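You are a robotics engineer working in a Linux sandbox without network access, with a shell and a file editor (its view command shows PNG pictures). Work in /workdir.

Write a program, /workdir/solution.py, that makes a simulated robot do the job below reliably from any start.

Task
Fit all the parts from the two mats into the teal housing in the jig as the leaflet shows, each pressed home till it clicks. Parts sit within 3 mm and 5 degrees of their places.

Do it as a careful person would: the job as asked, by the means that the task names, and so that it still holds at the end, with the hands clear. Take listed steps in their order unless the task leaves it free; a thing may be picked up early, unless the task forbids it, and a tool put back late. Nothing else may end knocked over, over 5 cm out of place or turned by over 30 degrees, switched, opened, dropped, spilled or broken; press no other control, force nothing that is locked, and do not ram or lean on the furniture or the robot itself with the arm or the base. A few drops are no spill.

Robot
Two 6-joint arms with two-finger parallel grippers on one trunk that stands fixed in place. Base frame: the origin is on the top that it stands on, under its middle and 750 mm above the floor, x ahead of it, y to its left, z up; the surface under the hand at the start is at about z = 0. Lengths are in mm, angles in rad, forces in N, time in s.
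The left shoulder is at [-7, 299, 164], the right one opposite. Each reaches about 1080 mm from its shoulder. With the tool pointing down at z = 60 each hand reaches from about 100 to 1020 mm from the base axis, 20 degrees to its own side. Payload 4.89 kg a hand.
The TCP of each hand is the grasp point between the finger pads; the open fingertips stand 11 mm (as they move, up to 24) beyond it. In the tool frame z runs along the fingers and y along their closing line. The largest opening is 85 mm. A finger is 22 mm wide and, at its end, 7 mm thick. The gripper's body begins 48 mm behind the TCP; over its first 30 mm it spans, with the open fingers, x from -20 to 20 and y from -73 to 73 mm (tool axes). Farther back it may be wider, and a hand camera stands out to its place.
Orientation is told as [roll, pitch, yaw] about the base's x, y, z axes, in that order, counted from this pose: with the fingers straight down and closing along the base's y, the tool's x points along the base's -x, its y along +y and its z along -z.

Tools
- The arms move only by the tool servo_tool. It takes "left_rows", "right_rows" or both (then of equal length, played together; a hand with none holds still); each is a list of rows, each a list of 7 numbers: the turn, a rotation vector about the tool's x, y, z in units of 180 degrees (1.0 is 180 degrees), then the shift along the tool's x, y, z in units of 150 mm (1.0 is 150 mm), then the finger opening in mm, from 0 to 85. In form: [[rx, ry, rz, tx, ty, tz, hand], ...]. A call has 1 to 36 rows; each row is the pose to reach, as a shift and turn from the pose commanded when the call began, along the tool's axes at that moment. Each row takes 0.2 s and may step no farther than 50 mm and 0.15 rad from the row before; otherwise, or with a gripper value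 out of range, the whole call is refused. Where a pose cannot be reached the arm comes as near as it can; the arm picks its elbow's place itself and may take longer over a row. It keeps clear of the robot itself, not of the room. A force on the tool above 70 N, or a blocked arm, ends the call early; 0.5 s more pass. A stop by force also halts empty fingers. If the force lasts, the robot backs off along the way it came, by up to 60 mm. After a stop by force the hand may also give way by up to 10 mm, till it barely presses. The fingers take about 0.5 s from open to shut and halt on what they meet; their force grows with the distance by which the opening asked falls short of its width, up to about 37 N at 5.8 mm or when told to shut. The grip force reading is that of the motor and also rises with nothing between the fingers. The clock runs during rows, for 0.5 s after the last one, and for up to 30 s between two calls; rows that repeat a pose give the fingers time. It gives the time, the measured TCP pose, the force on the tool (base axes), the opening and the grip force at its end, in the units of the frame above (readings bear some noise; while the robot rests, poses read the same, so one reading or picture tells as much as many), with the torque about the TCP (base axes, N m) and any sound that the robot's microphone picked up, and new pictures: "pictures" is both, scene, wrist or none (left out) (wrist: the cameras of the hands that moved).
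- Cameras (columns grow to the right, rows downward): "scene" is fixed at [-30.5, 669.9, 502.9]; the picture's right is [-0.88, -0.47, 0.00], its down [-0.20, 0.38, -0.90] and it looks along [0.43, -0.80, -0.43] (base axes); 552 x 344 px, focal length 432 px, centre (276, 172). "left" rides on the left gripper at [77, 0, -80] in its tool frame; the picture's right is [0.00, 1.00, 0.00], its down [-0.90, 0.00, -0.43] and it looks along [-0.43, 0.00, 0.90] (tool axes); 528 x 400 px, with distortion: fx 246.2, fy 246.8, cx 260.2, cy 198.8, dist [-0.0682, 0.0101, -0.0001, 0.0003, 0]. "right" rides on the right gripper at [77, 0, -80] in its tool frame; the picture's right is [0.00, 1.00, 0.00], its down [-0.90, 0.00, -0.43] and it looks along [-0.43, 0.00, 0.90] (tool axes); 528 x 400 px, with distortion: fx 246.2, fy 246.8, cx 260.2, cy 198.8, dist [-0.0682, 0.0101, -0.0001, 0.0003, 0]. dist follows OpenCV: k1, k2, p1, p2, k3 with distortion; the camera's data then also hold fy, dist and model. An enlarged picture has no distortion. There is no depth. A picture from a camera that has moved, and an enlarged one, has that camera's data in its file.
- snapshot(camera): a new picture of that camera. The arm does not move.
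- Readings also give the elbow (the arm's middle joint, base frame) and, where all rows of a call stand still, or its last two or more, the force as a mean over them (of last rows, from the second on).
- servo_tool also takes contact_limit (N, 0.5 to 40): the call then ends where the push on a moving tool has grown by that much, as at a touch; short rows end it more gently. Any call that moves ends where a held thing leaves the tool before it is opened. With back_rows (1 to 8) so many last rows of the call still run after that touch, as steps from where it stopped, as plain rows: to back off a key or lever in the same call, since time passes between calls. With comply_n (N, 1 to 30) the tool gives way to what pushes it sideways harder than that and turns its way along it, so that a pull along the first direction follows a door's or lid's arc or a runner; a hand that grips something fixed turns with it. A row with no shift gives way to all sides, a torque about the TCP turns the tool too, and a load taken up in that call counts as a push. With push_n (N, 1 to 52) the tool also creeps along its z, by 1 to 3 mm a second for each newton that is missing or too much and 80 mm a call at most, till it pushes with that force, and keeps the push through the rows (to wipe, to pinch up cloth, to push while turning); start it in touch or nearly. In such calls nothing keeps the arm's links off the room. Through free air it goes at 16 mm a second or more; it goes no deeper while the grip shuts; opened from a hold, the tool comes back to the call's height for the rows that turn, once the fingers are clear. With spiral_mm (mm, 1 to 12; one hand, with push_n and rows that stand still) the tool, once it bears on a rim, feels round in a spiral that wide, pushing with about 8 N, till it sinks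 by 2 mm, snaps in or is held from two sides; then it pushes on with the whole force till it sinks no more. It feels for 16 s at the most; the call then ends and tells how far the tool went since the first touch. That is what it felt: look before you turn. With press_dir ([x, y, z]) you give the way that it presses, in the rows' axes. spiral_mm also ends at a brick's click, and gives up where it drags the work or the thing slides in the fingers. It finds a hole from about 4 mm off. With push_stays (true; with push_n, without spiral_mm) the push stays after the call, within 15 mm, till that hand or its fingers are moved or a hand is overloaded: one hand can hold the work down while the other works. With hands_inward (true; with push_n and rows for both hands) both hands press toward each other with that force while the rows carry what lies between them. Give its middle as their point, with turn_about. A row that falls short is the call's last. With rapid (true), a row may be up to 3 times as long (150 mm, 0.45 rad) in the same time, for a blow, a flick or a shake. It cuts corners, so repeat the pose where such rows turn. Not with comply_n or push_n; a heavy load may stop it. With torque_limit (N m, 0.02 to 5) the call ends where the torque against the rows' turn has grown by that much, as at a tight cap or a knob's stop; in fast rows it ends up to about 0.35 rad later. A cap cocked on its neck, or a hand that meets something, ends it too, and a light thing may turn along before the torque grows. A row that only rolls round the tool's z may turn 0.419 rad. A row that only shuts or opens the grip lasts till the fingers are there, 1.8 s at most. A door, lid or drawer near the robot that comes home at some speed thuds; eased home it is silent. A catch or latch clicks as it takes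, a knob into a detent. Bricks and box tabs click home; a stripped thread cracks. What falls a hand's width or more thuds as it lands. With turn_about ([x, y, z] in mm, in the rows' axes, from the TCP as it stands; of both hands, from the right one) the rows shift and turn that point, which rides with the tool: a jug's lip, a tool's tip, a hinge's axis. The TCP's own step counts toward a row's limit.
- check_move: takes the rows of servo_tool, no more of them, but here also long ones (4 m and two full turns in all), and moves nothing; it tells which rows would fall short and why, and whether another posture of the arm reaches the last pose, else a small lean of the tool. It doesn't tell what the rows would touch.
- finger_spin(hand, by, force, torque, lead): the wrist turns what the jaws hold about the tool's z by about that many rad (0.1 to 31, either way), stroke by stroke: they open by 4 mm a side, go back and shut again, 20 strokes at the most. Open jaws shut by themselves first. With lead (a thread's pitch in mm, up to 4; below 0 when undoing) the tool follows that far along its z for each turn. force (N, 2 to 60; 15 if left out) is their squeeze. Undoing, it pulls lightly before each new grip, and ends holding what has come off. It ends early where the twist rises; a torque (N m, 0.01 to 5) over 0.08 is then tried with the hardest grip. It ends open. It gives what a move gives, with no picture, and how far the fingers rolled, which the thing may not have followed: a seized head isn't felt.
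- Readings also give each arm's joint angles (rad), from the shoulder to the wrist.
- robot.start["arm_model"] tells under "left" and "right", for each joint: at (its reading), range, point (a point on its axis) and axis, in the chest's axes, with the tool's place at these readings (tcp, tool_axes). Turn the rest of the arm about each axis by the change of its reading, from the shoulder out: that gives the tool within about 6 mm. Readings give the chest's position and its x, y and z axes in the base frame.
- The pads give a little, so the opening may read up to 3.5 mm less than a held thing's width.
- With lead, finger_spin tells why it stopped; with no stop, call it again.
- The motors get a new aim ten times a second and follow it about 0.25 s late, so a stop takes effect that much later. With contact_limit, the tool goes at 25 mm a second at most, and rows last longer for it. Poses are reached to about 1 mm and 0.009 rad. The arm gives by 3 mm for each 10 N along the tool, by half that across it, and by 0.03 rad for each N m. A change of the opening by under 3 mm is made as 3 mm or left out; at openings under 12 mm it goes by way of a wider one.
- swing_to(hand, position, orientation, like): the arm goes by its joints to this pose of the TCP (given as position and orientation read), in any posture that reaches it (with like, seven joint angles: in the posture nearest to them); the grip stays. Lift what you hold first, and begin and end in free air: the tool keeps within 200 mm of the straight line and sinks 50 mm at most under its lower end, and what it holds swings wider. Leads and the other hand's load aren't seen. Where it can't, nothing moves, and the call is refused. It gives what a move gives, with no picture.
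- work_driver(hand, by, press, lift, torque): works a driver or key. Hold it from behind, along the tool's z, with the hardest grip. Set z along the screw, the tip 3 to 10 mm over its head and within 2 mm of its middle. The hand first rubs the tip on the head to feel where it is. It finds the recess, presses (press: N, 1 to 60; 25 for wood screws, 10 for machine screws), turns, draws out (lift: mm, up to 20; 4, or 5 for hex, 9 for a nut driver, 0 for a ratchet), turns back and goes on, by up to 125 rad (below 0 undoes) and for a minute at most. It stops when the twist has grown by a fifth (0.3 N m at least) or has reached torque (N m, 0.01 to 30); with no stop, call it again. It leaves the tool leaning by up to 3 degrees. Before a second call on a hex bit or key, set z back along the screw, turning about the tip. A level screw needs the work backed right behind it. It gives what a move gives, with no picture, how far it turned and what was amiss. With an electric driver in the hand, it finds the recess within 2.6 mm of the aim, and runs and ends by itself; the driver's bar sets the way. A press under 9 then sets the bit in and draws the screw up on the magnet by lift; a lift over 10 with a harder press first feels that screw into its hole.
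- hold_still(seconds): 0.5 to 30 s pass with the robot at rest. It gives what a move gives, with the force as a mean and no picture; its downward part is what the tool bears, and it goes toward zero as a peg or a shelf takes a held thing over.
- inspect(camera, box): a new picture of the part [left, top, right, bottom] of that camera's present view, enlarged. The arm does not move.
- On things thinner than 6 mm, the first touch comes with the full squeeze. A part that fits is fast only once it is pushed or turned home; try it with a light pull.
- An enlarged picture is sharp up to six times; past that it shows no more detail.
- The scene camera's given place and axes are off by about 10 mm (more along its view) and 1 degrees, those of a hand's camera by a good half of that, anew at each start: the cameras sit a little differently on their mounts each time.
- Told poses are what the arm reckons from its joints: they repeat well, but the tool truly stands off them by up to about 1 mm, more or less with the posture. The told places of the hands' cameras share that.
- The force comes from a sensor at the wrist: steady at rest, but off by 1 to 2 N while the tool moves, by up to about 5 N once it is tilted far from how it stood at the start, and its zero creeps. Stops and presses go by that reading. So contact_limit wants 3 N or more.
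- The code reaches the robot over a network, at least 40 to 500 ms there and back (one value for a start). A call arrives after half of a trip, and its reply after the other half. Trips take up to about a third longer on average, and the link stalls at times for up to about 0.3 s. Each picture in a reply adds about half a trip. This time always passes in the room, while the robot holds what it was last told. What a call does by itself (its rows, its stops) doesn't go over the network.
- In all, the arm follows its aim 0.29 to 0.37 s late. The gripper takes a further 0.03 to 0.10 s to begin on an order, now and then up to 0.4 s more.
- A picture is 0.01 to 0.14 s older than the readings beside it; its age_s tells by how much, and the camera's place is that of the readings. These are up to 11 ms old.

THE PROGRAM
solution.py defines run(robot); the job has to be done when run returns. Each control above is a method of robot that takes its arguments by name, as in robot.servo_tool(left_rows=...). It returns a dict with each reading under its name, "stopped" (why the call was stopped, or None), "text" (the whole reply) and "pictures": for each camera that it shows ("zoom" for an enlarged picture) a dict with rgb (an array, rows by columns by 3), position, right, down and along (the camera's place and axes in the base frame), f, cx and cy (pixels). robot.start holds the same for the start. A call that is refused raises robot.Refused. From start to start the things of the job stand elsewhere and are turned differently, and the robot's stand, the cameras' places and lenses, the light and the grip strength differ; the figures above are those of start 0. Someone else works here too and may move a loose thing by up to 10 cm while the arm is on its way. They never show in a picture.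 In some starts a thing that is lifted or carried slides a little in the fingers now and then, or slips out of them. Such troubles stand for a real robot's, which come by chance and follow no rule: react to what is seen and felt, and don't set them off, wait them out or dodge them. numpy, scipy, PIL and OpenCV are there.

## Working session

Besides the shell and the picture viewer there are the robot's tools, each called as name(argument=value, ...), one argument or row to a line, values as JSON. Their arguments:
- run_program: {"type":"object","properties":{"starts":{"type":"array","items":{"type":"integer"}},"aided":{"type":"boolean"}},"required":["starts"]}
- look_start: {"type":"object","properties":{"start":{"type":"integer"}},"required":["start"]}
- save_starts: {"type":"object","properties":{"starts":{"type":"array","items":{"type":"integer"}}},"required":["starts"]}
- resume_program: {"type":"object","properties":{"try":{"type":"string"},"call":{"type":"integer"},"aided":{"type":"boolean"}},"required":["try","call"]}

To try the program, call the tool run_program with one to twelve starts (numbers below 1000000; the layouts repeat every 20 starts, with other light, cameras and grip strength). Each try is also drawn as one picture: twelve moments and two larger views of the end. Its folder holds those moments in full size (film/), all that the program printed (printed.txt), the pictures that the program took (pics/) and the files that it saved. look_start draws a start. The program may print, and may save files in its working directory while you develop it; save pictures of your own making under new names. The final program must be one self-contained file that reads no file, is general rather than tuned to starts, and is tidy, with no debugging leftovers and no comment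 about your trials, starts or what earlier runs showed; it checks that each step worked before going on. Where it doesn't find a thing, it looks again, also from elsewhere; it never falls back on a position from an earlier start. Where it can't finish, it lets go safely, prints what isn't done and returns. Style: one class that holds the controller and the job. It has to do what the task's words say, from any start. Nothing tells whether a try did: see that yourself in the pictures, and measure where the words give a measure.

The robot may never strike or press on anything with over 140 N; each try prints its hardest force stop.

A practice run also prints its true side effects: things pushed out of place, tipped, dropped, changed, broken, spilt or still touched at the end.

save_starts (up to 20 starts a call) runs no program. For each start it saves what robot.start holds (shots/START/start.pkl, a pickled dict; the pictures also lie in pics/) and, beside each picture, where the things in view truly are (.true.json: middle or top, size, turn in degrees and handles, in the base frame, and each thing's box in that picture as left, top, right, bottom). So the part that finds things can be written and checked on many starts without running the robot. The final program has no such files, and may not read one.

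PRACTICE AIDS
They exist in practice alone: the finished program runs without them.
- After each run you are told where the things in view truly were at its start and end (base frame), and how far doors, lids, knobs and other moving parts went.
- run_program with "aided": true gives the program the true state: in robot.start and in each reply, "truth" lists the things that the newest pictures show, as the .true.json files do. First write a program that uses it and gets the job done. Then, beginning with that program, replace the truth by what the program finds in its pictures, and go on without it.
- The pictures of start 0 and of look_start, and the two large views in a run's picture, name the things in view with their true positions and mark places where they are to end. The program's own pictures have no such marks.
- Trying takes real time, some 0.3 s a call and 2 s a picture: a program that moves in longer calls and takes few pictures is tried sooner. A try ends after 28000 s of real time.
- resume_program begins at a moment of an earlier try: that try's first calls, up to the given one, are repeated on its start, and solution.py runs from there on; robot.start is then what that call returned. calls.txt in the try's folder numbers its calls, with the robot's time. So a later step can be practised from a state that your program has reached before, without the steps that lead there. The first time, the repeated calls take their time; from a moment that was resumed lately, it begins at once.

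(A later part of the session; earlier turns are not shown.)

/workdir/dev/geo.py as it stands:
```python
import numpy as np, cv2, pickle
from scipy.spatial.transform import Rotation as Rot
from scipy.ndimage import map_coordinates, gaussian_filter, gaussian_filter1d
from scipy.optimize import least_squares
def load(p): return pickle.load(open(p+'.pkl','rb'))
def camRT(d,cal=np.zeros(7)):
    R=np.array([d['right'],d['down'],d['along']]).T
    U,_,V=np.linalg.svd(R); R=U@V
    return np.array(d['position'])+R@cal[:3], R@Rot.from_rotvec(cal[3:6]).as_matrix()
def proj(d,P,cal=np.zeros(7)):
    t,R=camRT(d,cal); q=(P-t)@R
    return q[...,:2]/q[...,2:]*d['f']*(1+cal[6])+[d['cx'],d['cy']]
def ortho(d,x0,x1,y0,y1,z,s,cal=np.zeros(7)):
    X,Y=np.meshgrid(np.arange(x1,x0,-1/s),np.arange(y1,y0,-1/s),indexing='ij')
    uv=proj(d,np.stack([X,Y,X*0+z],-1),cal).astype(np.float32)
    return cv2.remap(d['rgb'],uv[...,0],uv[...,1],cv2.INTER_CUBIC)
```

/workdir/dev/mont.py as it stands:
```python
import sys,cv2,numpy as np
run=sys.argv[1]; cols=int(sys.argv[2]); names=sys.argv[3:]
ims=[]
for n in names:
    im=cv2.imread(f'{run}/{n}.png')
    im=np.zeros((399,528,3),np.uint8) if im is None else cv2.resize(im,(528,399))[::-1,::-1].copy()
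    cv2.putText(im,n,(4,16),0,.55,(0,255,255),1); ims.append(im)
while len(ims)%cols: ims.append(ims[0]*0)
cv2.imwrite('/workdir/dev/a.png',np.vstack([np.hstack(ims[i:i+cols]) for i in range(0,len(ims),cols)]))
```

```bash
cd /workdir; cat dev/fit1.py; cat dev/fit2.py; cat dev/sil.py; cat solution.py | tail -60
```

```text
import sys; sys.path.insert(0,'dev')
from geo import *
np.set_printoptions(precision=2,suppress=True,linewidth=150)
V=[load('runs/003_start0/'+n) for n in ['hous_z','hous_z1','hous_z2','hous_z3']]+[load('runs/004_start0/h_'+n) for n in 'abcdef']
# pixel boxes (l,t,r,b) of pocket floors in the stitched picture
px={'main':(228,126,362,258),'wide':(242,292,347,396),'ear':(395,119,530,194),'selfie':(545,119,630,201),'jack':(647,120,709,229),'mainboard':(381,249,715,439),'battery':(220,464,600,994),'side':(620,473,714,721),'aerial':(620,754,713,996),'buzzer':(226,1019,345,1095),'loud':(226,1113,381,1231),'charge':(428,1027,712,1232)}
s=7.12
P={n:np.array([(676-(t+b)/2)/s,(468-(l+r)/2)/s,(b-t)/s,(r-l)/s]) for n,(l,t,r,b) in px.items()}
names=list(P)
def edges(p,zf,zr,cam):
    cx,cy,sx,sy=p; out=[]
    for ax,sg in((0,1),(0,-1),(1,1),(1,-1)):
        c=np.array([cx,cy]); S=np.array([sx,sy]); n=np.zeros(3); n[ax]=-sg
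        e=c[ax]+sg*S[ax]/2
        z=zf if (cam[ax]-e)*(-sg)>0 else zr
        for t in np.linspace(-.3,.3,5):
            q=np.zeros(3); q[ax]=e; q[1-ax]=c[1-ax]+t*S[1-ax]; q[2]=z
            out.append((q,n))
    return np.array([o[0] for o in out]),np.array([o[1] for o in out])
H=np.array([308,-70,0.])
def unpack(x): 
    return x[:7],x[7],x[8],x[9:57].reshape(12,4),x[57:].reshape(-1,3)
def model(x,i):
    cal,zf,zr,PP,dv=unpack(x); d=V[i]
    cam=camRT(d,cal)[0]-H
    E=[edges(p,zf,zr,cam) for p in PP]
    Q=np.vstack([e[0] for e in E])+H+dv[i]; N=np.vstack([e[1] for e in E])
    T=np.cross(N,[0,0,1])
    uv=proj(d,Q,cal); t=proj(d,Q+T*.1,cal)-uv; n=np.c_[-t[:,1],t[:,0]]; n/=np.linalg.norm(n,axis=1)[:,None]
    n*=np.sign(((proj(d,Q+N*.1,cal)-uv)*n).sum(1))[:,None]
    return uv,n,Q
x=np.r_[np.zeros(7),11.5,13.5,np.concatenate([P[n] for n in names]),np.zeros(3*len(V))]
G=[gaussian_filter(np.log(d['rgb'].astype(float).mean(2)+15)*0+d['rgb'].astype(float).mean(2),.8) for d in V]
# coarse offsets by search
off=[]
for i,d in enumerate(V):
    uv,n,Q=model(x,i); best=[]
    for du in range(-40,41,1):
        for dv in range(-40,41,1):
            a=uv+[du,dv]; 
            f=lambda q: map_coordinates(G[i],q[:,::-1].T,order=1,mode='nearest')
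            best.append(((f(a+1.5*n)-f(a-1.5*n)).sum(),du,dv))
    off.append(np.array(max(best)[1:])); print(i,max(best))
for it in range(6):
    obs=[]
    for i,d in enumerate(V):
        uv,n,Q=model(x,i)
        if it==0: uv=uv+off[i]
        ts=np.arange(-4,4.01,.25)
        q=uv[:,None]+ts[None,:,None]*n[:,None]
        pr=map_coordinates(G[i],[q[...,1],q[...,0]],order=3,mode='nearest')
        g=np.gradient(pr,axis=1); k=g.argmax(1).clip(1,len(ts)-2); r=np.arange(len(k))
        a,b,c=g[r,k-1],g[r,k],g[r,k+1]; dt=(.5*(a-c)/(a-2*b+c-1e-9)).clip(-1,1)*.25
        ok=(uv[:,0]>5)&(uv[:,0]<522)&(uv[:,1]>5)&(uv[:,1]<393)&(b>2.5)
        obs.append((uv+(ts[k]+dt)[:,None]*n,n,ok))
    def res(x):
        r=[((model(x,i)[0]-o[0])*o[1]).sum(1)[o[2]] for i,o in enumerate(obs)]
        cal,zf,zr,PP,dv=unpack(x)
        return np.concatenate(r+[dv.ravel()*2,cal[:3]/5,cal[6:]*100])
    o=least_squares(res,x,loss='soft_l1',f_scale=.3,max_nfev=12,x_scale='jac'); x=o.x
    print(it,np.median(np.abs(o.fun)),x[:3],x[3:7]*1000,x[7:9])
cal,zf,zr,PP,dv=unpack(x)
for n,p in zip(names,PP): print(n,p)
print(dv)
np.save('dev/fit1.npy',x)
import sys; sys.path.insert(0,'dev')
from geo import *
np.set_printoptions(precision=2,suppress=True,linewidth=150)
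V=[load('runs/003_start0/'+n) for n in ['hous_z','hous_z1','hous_z2','hous_z3']]+[load('runs/004_start0/h_'+n) for n in 'abcdef']
# pixel boxes (l,t,r,b) of pocket floors in the stitched picture
px={'main':(228,126,362,258),'wide':(242,292,347,396),'ear':(395,119,530,194),'selfie':(545,119,630,201),'jack':(647,120,709,229),'mainboard':(381,249,715,439),'battery':(220,464,600,994),'side':(620,473,714,721),'aerial':(620,754,713,996),'buzzer':(226,1019,345,1095),'loud':(226,1113,381,1231),'charge':(428,1027,712,1232)}
s=7.12
P={n:np.array([(676-(t+b)/2)/s,(468-(l+r)/2)/s,(b-t)/s,(r-l)/s]) for n,(l,t,r,b) in px.items()}
names=list(P)
def edges(p,zf,zr,cam):
    cx,cy,sx,sy=p; out=[]
    for ax,sg in((0,1),(0,-1),(1,1),(1,-1)):
        c=np.array([cx,cy]); S=np.array([sx,sy]); n=np.zeros(3); n[ax]=-sg
        e=c[ax]+sg*S[ax]/2
        z=zf if (cam[ax]-e)*(-sg)>0 else zr
        for t in np.linspace(-.3,.3,5):
            q=np.zeros(3); q[ax]=e; q[1-ax]=c[1-ax]+t*S[1-ax]; q[2]=z
            out.append((q,n))
    return np.array([o[0] for o in out]),np.array([o[1] for o in out])
H=np.array([308,-70,0.])
def unpack(x): 
    return x[:7],x[7],x[8],x[9:57].reshape(12,4),x[57:].reshape(-1,3)
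def model(x,i):
    cal,zf,zr,PP,dv=unpack(x); d=V[i]
    cam=camRT(d,cal)[0]-H
    E=[edges(p,zf,zr,cam) for p in PP]
    Q=np.vstack([e[0] for e in E])+H+dv[i]; N=np.vstack([e[1] for e in E])
    T=np.cross(N,[0,0,1])
    uv=proj(d,Q,cal); t=proj(d,Q+T*.1,cal)-uv; n=np.c_[-t[:,1],t[:,0]]; n/=np.linalg.norm(n,axis=1)[:,None]
    n*=np.sign(((proj(d,Q+N*.1,cal)-uv)*n).sum(1))[:,None]
    return uv,n,Q
x=np.r_[np.zeros(7),11.5,13.5,np.concatenate([P[n] for n in names]),np.zeros(3*len(V))]
G=[gaussian_filter(np.log(d['rgb'].astype(float).mean(2)+15)*0+d['rgb'].astype(float).mean(2),.8) for d in V]
x=np.load('dev/fit1.npy'); x[57:]=0
PP=x[9:57].reshape(12,4)
PP[6]=[-8.7,8.15,73.6,52.6]; PP[9]=[-54.24,25.2,10.6,16.6]; PP[10]=[-68.6,22.7,16.6,21.6]; PP[7,3]=12.8;PP[8,3]=12.8; PP[7,1]=PP[8,1]=-27.8
off=[np.zeros(2)]*10
for it in range(4):
    obs=[]
    for i,d in enumerate(V):
        uv,n,Q=model(x,i)
        if it==0: uv=uv+off[i]
        ts=np.arange(-4,4.01,.25)
        q=uv[:,None]+ts[None,:,None]*n[:,None]
        pr=map_coordinates(G[i],[q[...,1],q[...,0]],order=3,mode='nearest')
        g=np.gradient(pr,axis=1); k=g.argmax(1).clip(1,len(ts)-2); r=np.arange(len(k))
        a,b,c=g[r,k-1],g[r,k],g[r,k+1]; dt=(.5*(a-c)/(a-2*b+c-1e-9)).clip(-1,1)*.25
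        ok=(uv[:,0]>5)&(uv[:,0]<522)&(uv[:,1]>5)&(uv[:,1]<393)&(b>2.5)
        obs.append((uv+(ts[k]+dt)[:,None]*n,n,ok))
    def res(x):
        r=[((model(x,i)[0]-o[0])*o[1]).sum(1)[o[2]] for i,o in enumerate(obs)]
        cal,zf,zr,PP,dv=unpack(x)
        return np.concatenate(r+[dv.ravel()*2,cal[:3]/5,cal[6:]*100])
    o=least_squares(res,x,loss='soft_l1',f_scale=.3,max_nfev=25,x_scale='jac'); x=o.x
    print(it,np.median(np.abs(o.fun)),x[:3],x[3:7]*1000,x[7:9])
cal,zf,zr,PP,dv=unpack(x)
for n,p in zip(names,PP): print(n,p)
print(dv)
np.save('dev/fit2.npy',x)

ims=[]
for i in [1,3,4,8,9,5]:
    im=cv2.resize(V[i]['rgb'][...,::-1],None,fx=1,fy=1).copy(); uv,n,Q=model(x,i)
    for p in uv: cv2.circle(im,(int(p[0]*16),int(p[1]*16)),16,(0,0,255),-1,cv2.LINE_AA,4)
    ims.append(im[::-1,::-1])
cv2.imwrite('dev/a.png',np.vstack([np.hstack(ims[:3]),np.hstack(ims[3:])]))
import sys; sys.path.insert(0,'dev')
from geo import *
np.set_printoptions(precision=2,suppress=True,linewidth=150)
cal=np.load('dev/fit2.npy')[:7]
P={'main':(362,87,18,18,7),'wide':(362,141,14,14,6),'ear':(363,193,10,18,5),'selfie':(363,241,11,11,5),'jack':(285,244,15,8,5),'coil':(285,182,44,40,1.5),'battery':(274,98,73,52,6),'loud':(178,89,16,21,5),'buzzer':(178,145,10,16,4.6),'long':(179,226,21,62,1),
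'charge':(198,-237,28,39,3.3),'side':(304,-264,34,12,3),'link':(292,-217,99,9,1),'mainboard':(388,-229,26,46,3.3),'card':(391,-296,16,17,3),'shield':(393,-350,20,12,3)}
for n,(x,y,sx,sy,h) in P.items():
    d=load(f'runs/008_start0/{n}_t'); s=16; m_=4
    im=ortho(d,x-sx/2-m_,x+sx/2+m_,y-sy/2-m_,y+sy/2+m_,11.2+h,s,cal).astype(float)
    m=((im[...,0]>im[...,2]*.42)&(im.sum(2)>0)).astype(np.uint8); m=cv2.morphologyEx(m,cv2.MORPH_OPEN,np.ones((5,5)))
    cs=cv2.findContours(m,cv2.RETR_EXTERNAL,cv2.CHAIN_APPROX_NONE)[0]; cc=max(cs,key=cv2.contourArea)
    (u,v),(a,b),an=cv2.minAreaRect(cc)
    print(n,np.array([x+sx/2+m_-v/s,y+sy/2+m_-u/s,a/s,b/s,an]), camRT(d,cal)[0])
        return [[*(rv*k/n/np.pi),*(d*k/n/150),op] for k in range(1,n+1)]
    def go(s,h,p,R=None,op=None,step=40,hold=0,**kw):
        if op is None: op=s.op[h]
        rows=s.rows(h,p,R,op,step); rows+= [rows[-1]]*hold
        rows=[[float(v) for v in r] for r in rows]
        s.last=s.r.servo_tool(**{h+'_rows':rows},**kw)
        s.op[h]=op
        return s.last
    def rel(s,h,d,**kw): return s.go(h,s.pose(h)[0]+d,**kw)
    def fine(s,h,p,R,tol=.13,ztol=.35):
        p=np.array(p,float); s.go(h,p,R,hold=1); rng=np.random.default_rng(1)
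        for i in range(80):
            q,Q=s.pose(h); e=q-p; a=Rot.from_matrix(Q.T@R).as_rotvec()
            if np.abs(e[:2]).max()<tol and abs(e[2])<ztol and np.abs(a).max()<.0055: break
            d=Q.T@(-e)*(.25 if np.abs(e).max()<.7 else .7); a=a*.4*(np.abs(a)>.005)
            w=Q.T@np.r_[rng.uniform(-1.5,1.5,2),rng.uniform(1,3)]
            rows=[[*(a/np.pi),*((d+w)/150),s.op[h]],[*(a/np.pi),*(d/150),s.op[h]]]
            s.last=s.r.servo_tool(**{h+'_rows':[[float(v) for v in r] for r in rows]})
        print('   fine',i,e,a*1000)
    def show(s,h,tag=''):
        l=s.last
        extra={k:v for k,v in l.items() if not k.startswith(('left','right','chest')) and k not in('text','clock','stopped','pictures','truth')}
        print(tag,l['clock'],l[h+'_position'],l[h+'_orientation'],'F',l[h+'_contact_force'],'op',l[h+'_opening'],l[h+'_gripper_force'],'stop',(l['stopped'] or '')[:60],{k:v for k,v in extra.items() if not k.startswith('stopped')})
    def save(s,pic,name,h=None,truth=None):
        d=dict(pic)
        if h: d['tool']=s.pose(h); d['op']=s.last[h+'_opening']
        d['truth']=truth
        pickle.dump(d,open(name+'.pkl','wb'))
        cv2.imwrite(name+'.png',pic['rgb'][...,::-1])
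    def snap(s,h,name):
        r=s.r.snapshot(camera=h); s.save(r['pictures'][h],name,h if h!='scene' else None,r.get('truth')); return r
    def zoom(s,h,box,name):
        r=s.r.inspect(camera=h,box=[int(b) for b in box]); s.save(r['pictures']['zoom'],name,h if h!='scene' else None,r.get('truth')); return r
    def zat(s,h,P,name,w=44):
        p,R=s.pose(h); q=R.T@(np.array(P)-p)-[77,0,-80]
        z=q@[-.43,0,.903]; u=260+246*q[1]/z; v=199+246*(q@[-.903,0,-.43])/z
        return s.zoom(h,[u-w,v-w*.757,u+w,v+w*.757],name)
CAM=np.array([77,0,-80.]); AL=np.array([-.43,0,.903])
def run(robot):
    b=B(robot); h='left'
    def look(tgt,R,d):
        al=R@AL; cam=np.array(tgt)-al*d
        b.go('right',cam-R@CAM,R,hold=2); b.show('right')
    b.go(h,[380,200,200],RPY(0,0,-np.pi/2))
    b.go('right',[300,-300,250],RPY(0,0,np.pi/2))
    def do(name,src,h_,w,g,ops,zw):
        R=RPY(0,0,-np.pi/2-.011); topz=11+h_
        b.go(h,[*src,80],R,op=ops[0])
        look([*src,14],RPY(0,-.9,np.pi/2),270)
        b.go(h,[*src,topz-g+tip(w)+5],R)
        b.go(h,[*src,topz-g+tip(w)],R,hold=2); b.show(h,name)
        b.zat('right',[*src,18],name+'0',zw)
        for i,op in enumerate(ops[1:]):
            b.rel(h,0,op=op,hold=3); b.show(h,'grip')
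            b.zat('right',[*src,18],name+str(i+1),zw)
        b.rel(h,[0,0,10]); b.show(h,'up'); b.zat('right',[*src,18],name+'up',zw)
        b.rel(h,[0,0,-10],step=3); b.rel(h,0,op=ops[0],hold=3); b.rel(h,[0,0,50])
    do('batt',[272.46,98.24],6,73,2.5,[81,77,73,67],52)
    do('coil',[283.39,182.2],1.5,44,1.5,[52,48,44,38],40)
    do('main',[360.55,87.57],7,18,2,[26,22,18,12],36)
```

```bash
cd /workdir; ls runs/003_start0 runs/004_start0 runs/008_start0 | tr '\n' ' '; python3 dev/mont.py runs/008_start0 4 main_t wide_t ear_t selfie_t jack_t coil_t battery_t loud_t buzzer_t long_t charge_t side_t link_t mainboard_t card_t shield_t; cp dev/a.png dev/parts_t.png
```

```text
runs/003_start0: calls.txt film film.png hous.pkl hous.png hous_z.pkl hous_z.png hous_z1.pkl hous_z1.png hous_z2.pkl hous_z2.png hous_z3.pkl hous_z3.png leaf.pkl leaf.png leaf_00.pkl leaf_00.png leaf_01.pkl leaf_01.png leaf_02.pkl leaf_02.png leaf_10.pkl leaf_10.png leaf_11.pkl leaf_11.png leaf_12.pkl leaf_12.png leaf_20.pkl leaf_20.png leaf_21.pkl leaf_21.png leaf_22.pkl leaf_22.png leaf_30.pkl leaf_30.png leaf_31.pkl leaf_31.png leaf_32.pkl leaf_32.png matL.pkl matL.png matL_z.pkl matL_z.png matR.pkl matR.png matR_z.pkl matR_z.png pics printed.txt solution.py  runs/004_start0: calls.txt f_0.pkl f_0.png f_20.pkl f_20.png f_side.pkl f_side.png film film.png h_a.pkl h_a.png h_b.pkl h_b.png h_c.pkl h_c.png h_d.pkl h_d.png h_e.pkl h_e.png h_f.pkl h_f.png m_a.pkl m_a.png m_b.pkl m_b.png pics printed.txt solution.py  runs/008_start0: aerial_s.pkl aerial_s.png aerial_t.pkl aerial_t.png battery_s.pkl battery_s.png battery_t.pkl battery_t.png buzzer_s.pkl buzzer_s.png buzzer_t.pkl buzzer_t.png calls.txt card_s.pkl card_s.png card_t.pkl card_t.png charge_s.pkl charge_s.png charge_t.pkl charge_t.png coil_s.pkl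 coil_s.png coil_t.pkl coil_t.png ear_s.pkl ear_s.png ear_t.pkl ear_t.png film film.png jack_s.pkl jack_s.png jack_t.pkl jack_t.png link_s.pkl link_s.png link_t.pkl link_t.png long_s.pkl long_s.png long_t.pkl long_t.png loud_s.pkl loud_s.png loud_t.pkl loud_t.png main_s.pkl main_s.png main_t.pkl main_t.png mainboard_s.pkl mainboard_s.png mainboard_t.pkl mainboard_t.png pics printed.txt selfie_s.pkl selfie_s.png selfie_t.pkl selfie_t.png shield_s.pkl shield_s.png shield_t.pkl shield_t.png short_s.pkl short_s.png short_t.pkl short_t.png side_s.pkl side_s.png side_t.pkl side_t.png solution.py wide_s.pkl wide_s.png wide_t.pkl wide_t.png 
```

View /workdir/dev/parts_t.png

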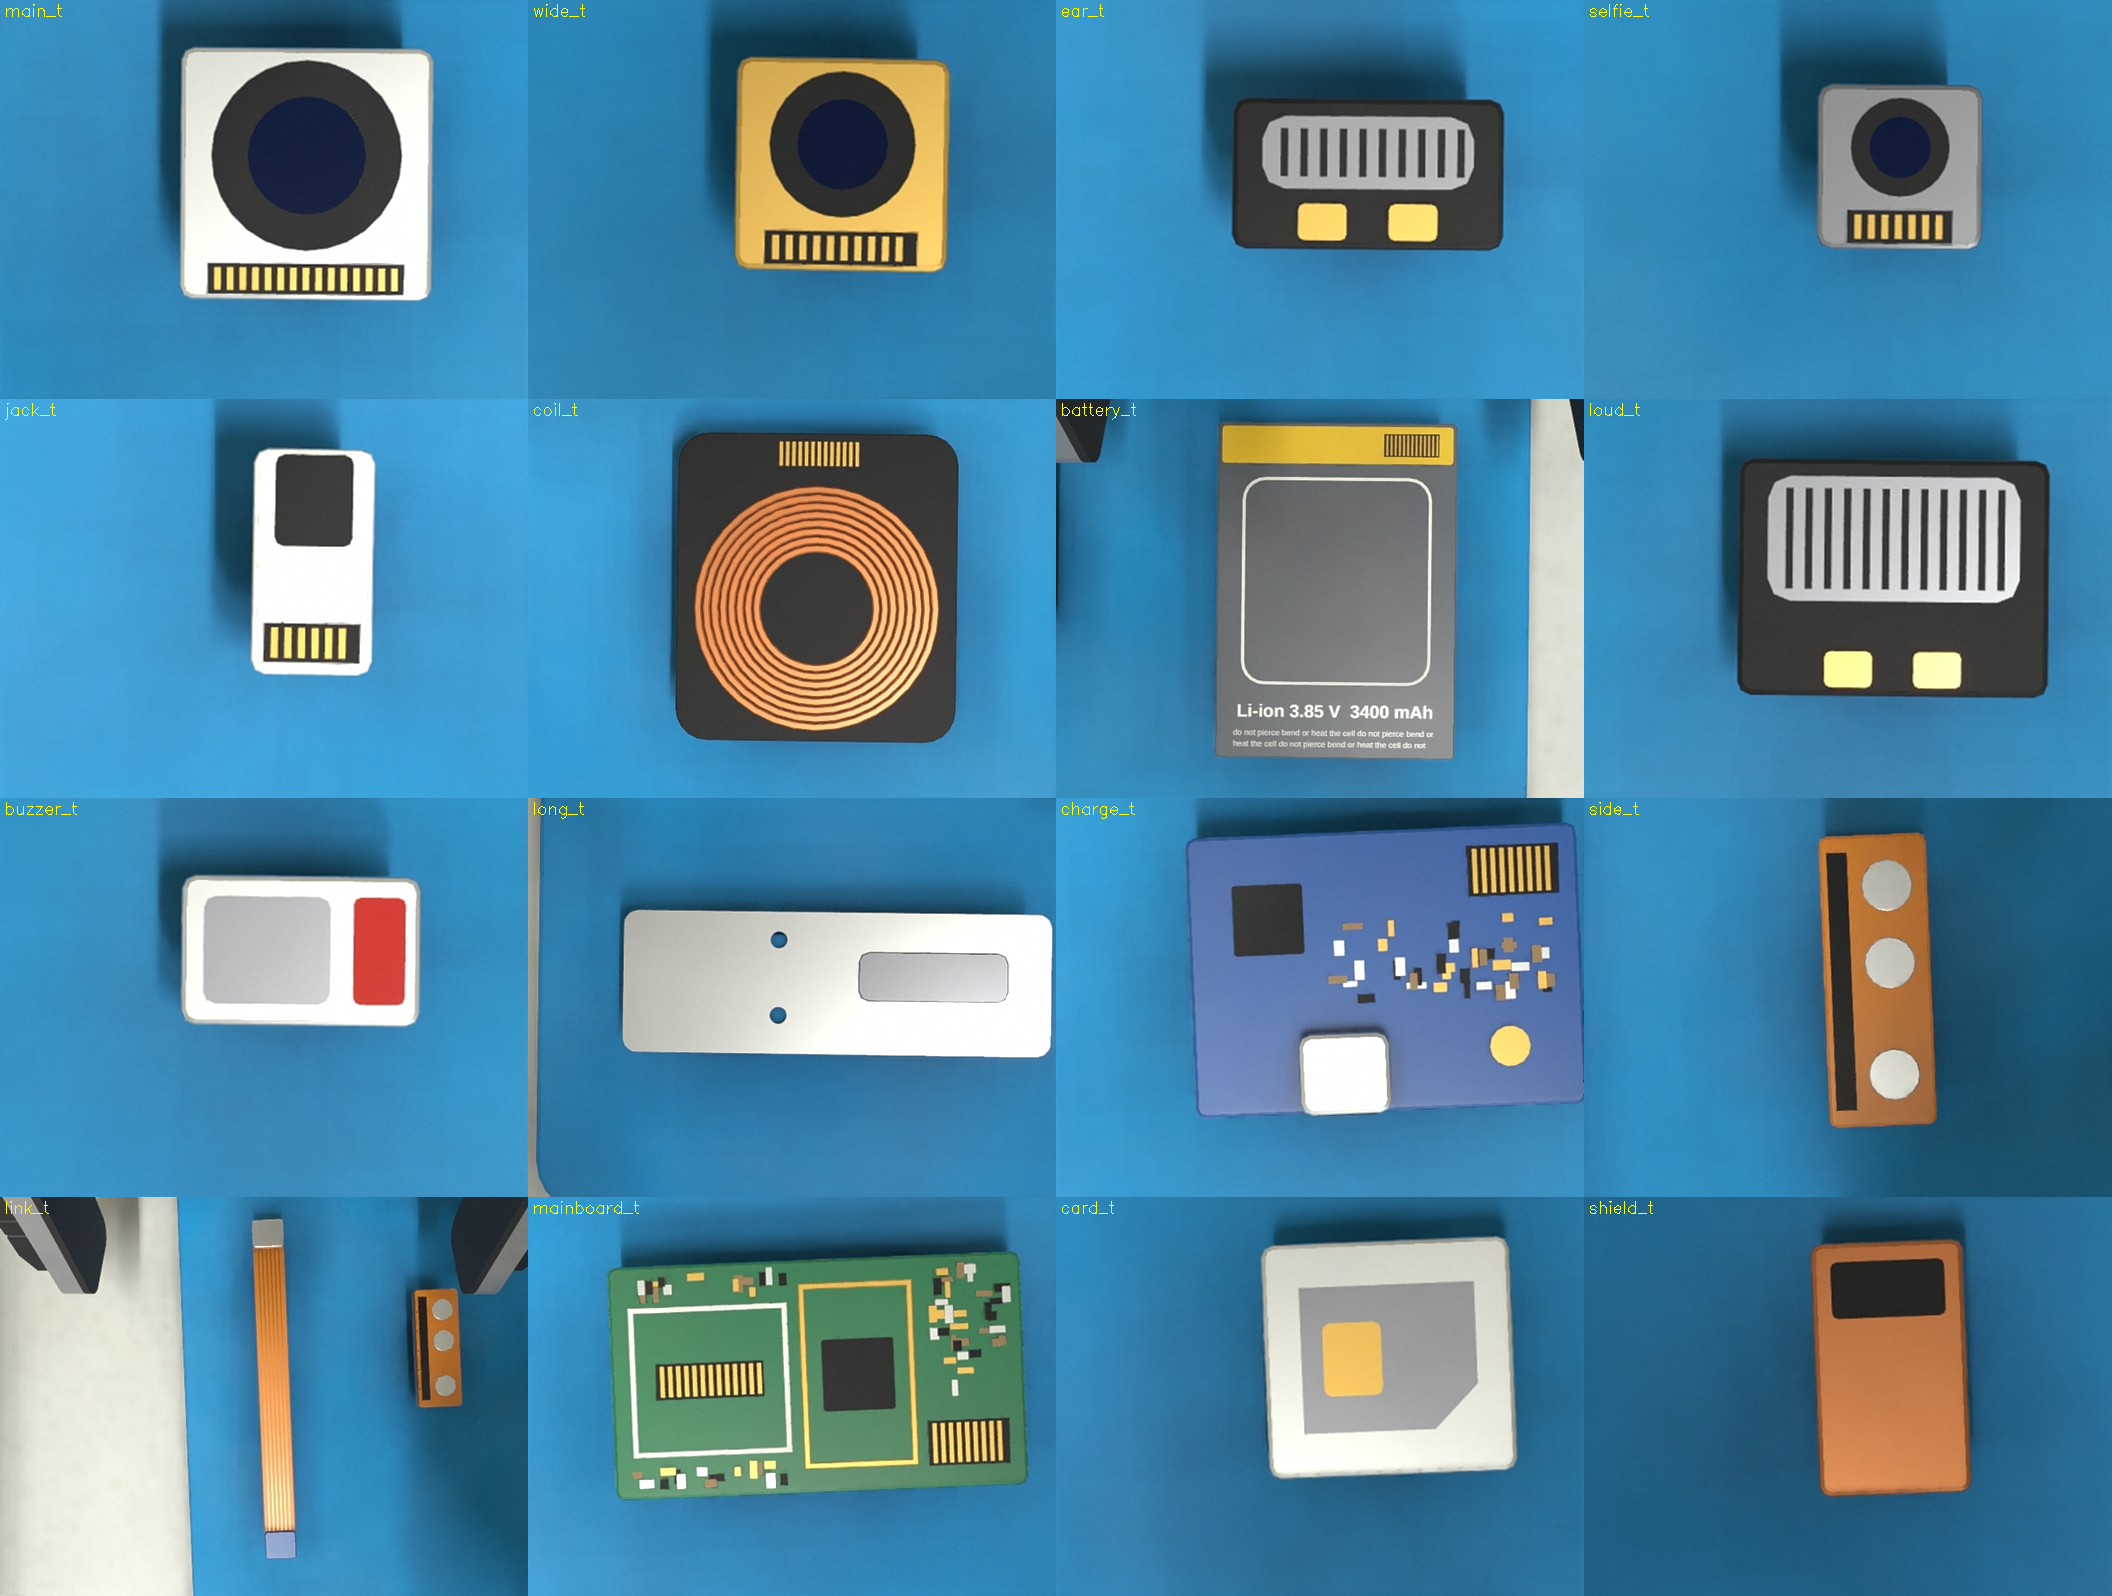

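View /workdir/start0/pics/000_scene.png

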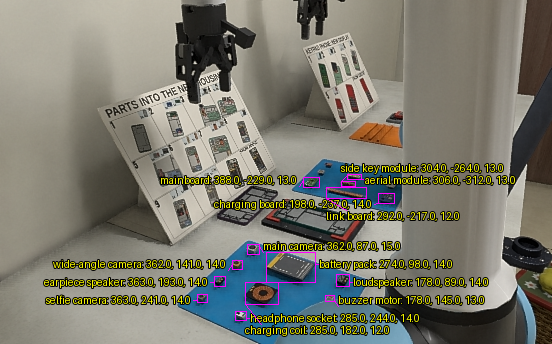

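```bash
cd /workdir; python3 dev/mont.py runs/004_start0 3 h_a h_b h_c h_d h_e h_f; cp dev/a.png dev/hous_v.png; python3 dev/mont.py runs/003_start0 3 hous hous_z matL matL_z matR matR_z; cp dev/a.png dev/b.png; python3 -c "
import cv2
for n in ['leaf0','leaf1','leaf2']: print(cv2.imread(f'dev/{n}.png').shape)"
```

```text
(960, 1056, 3)
(960, 1056, 3)
(960, 1056, 3)
```

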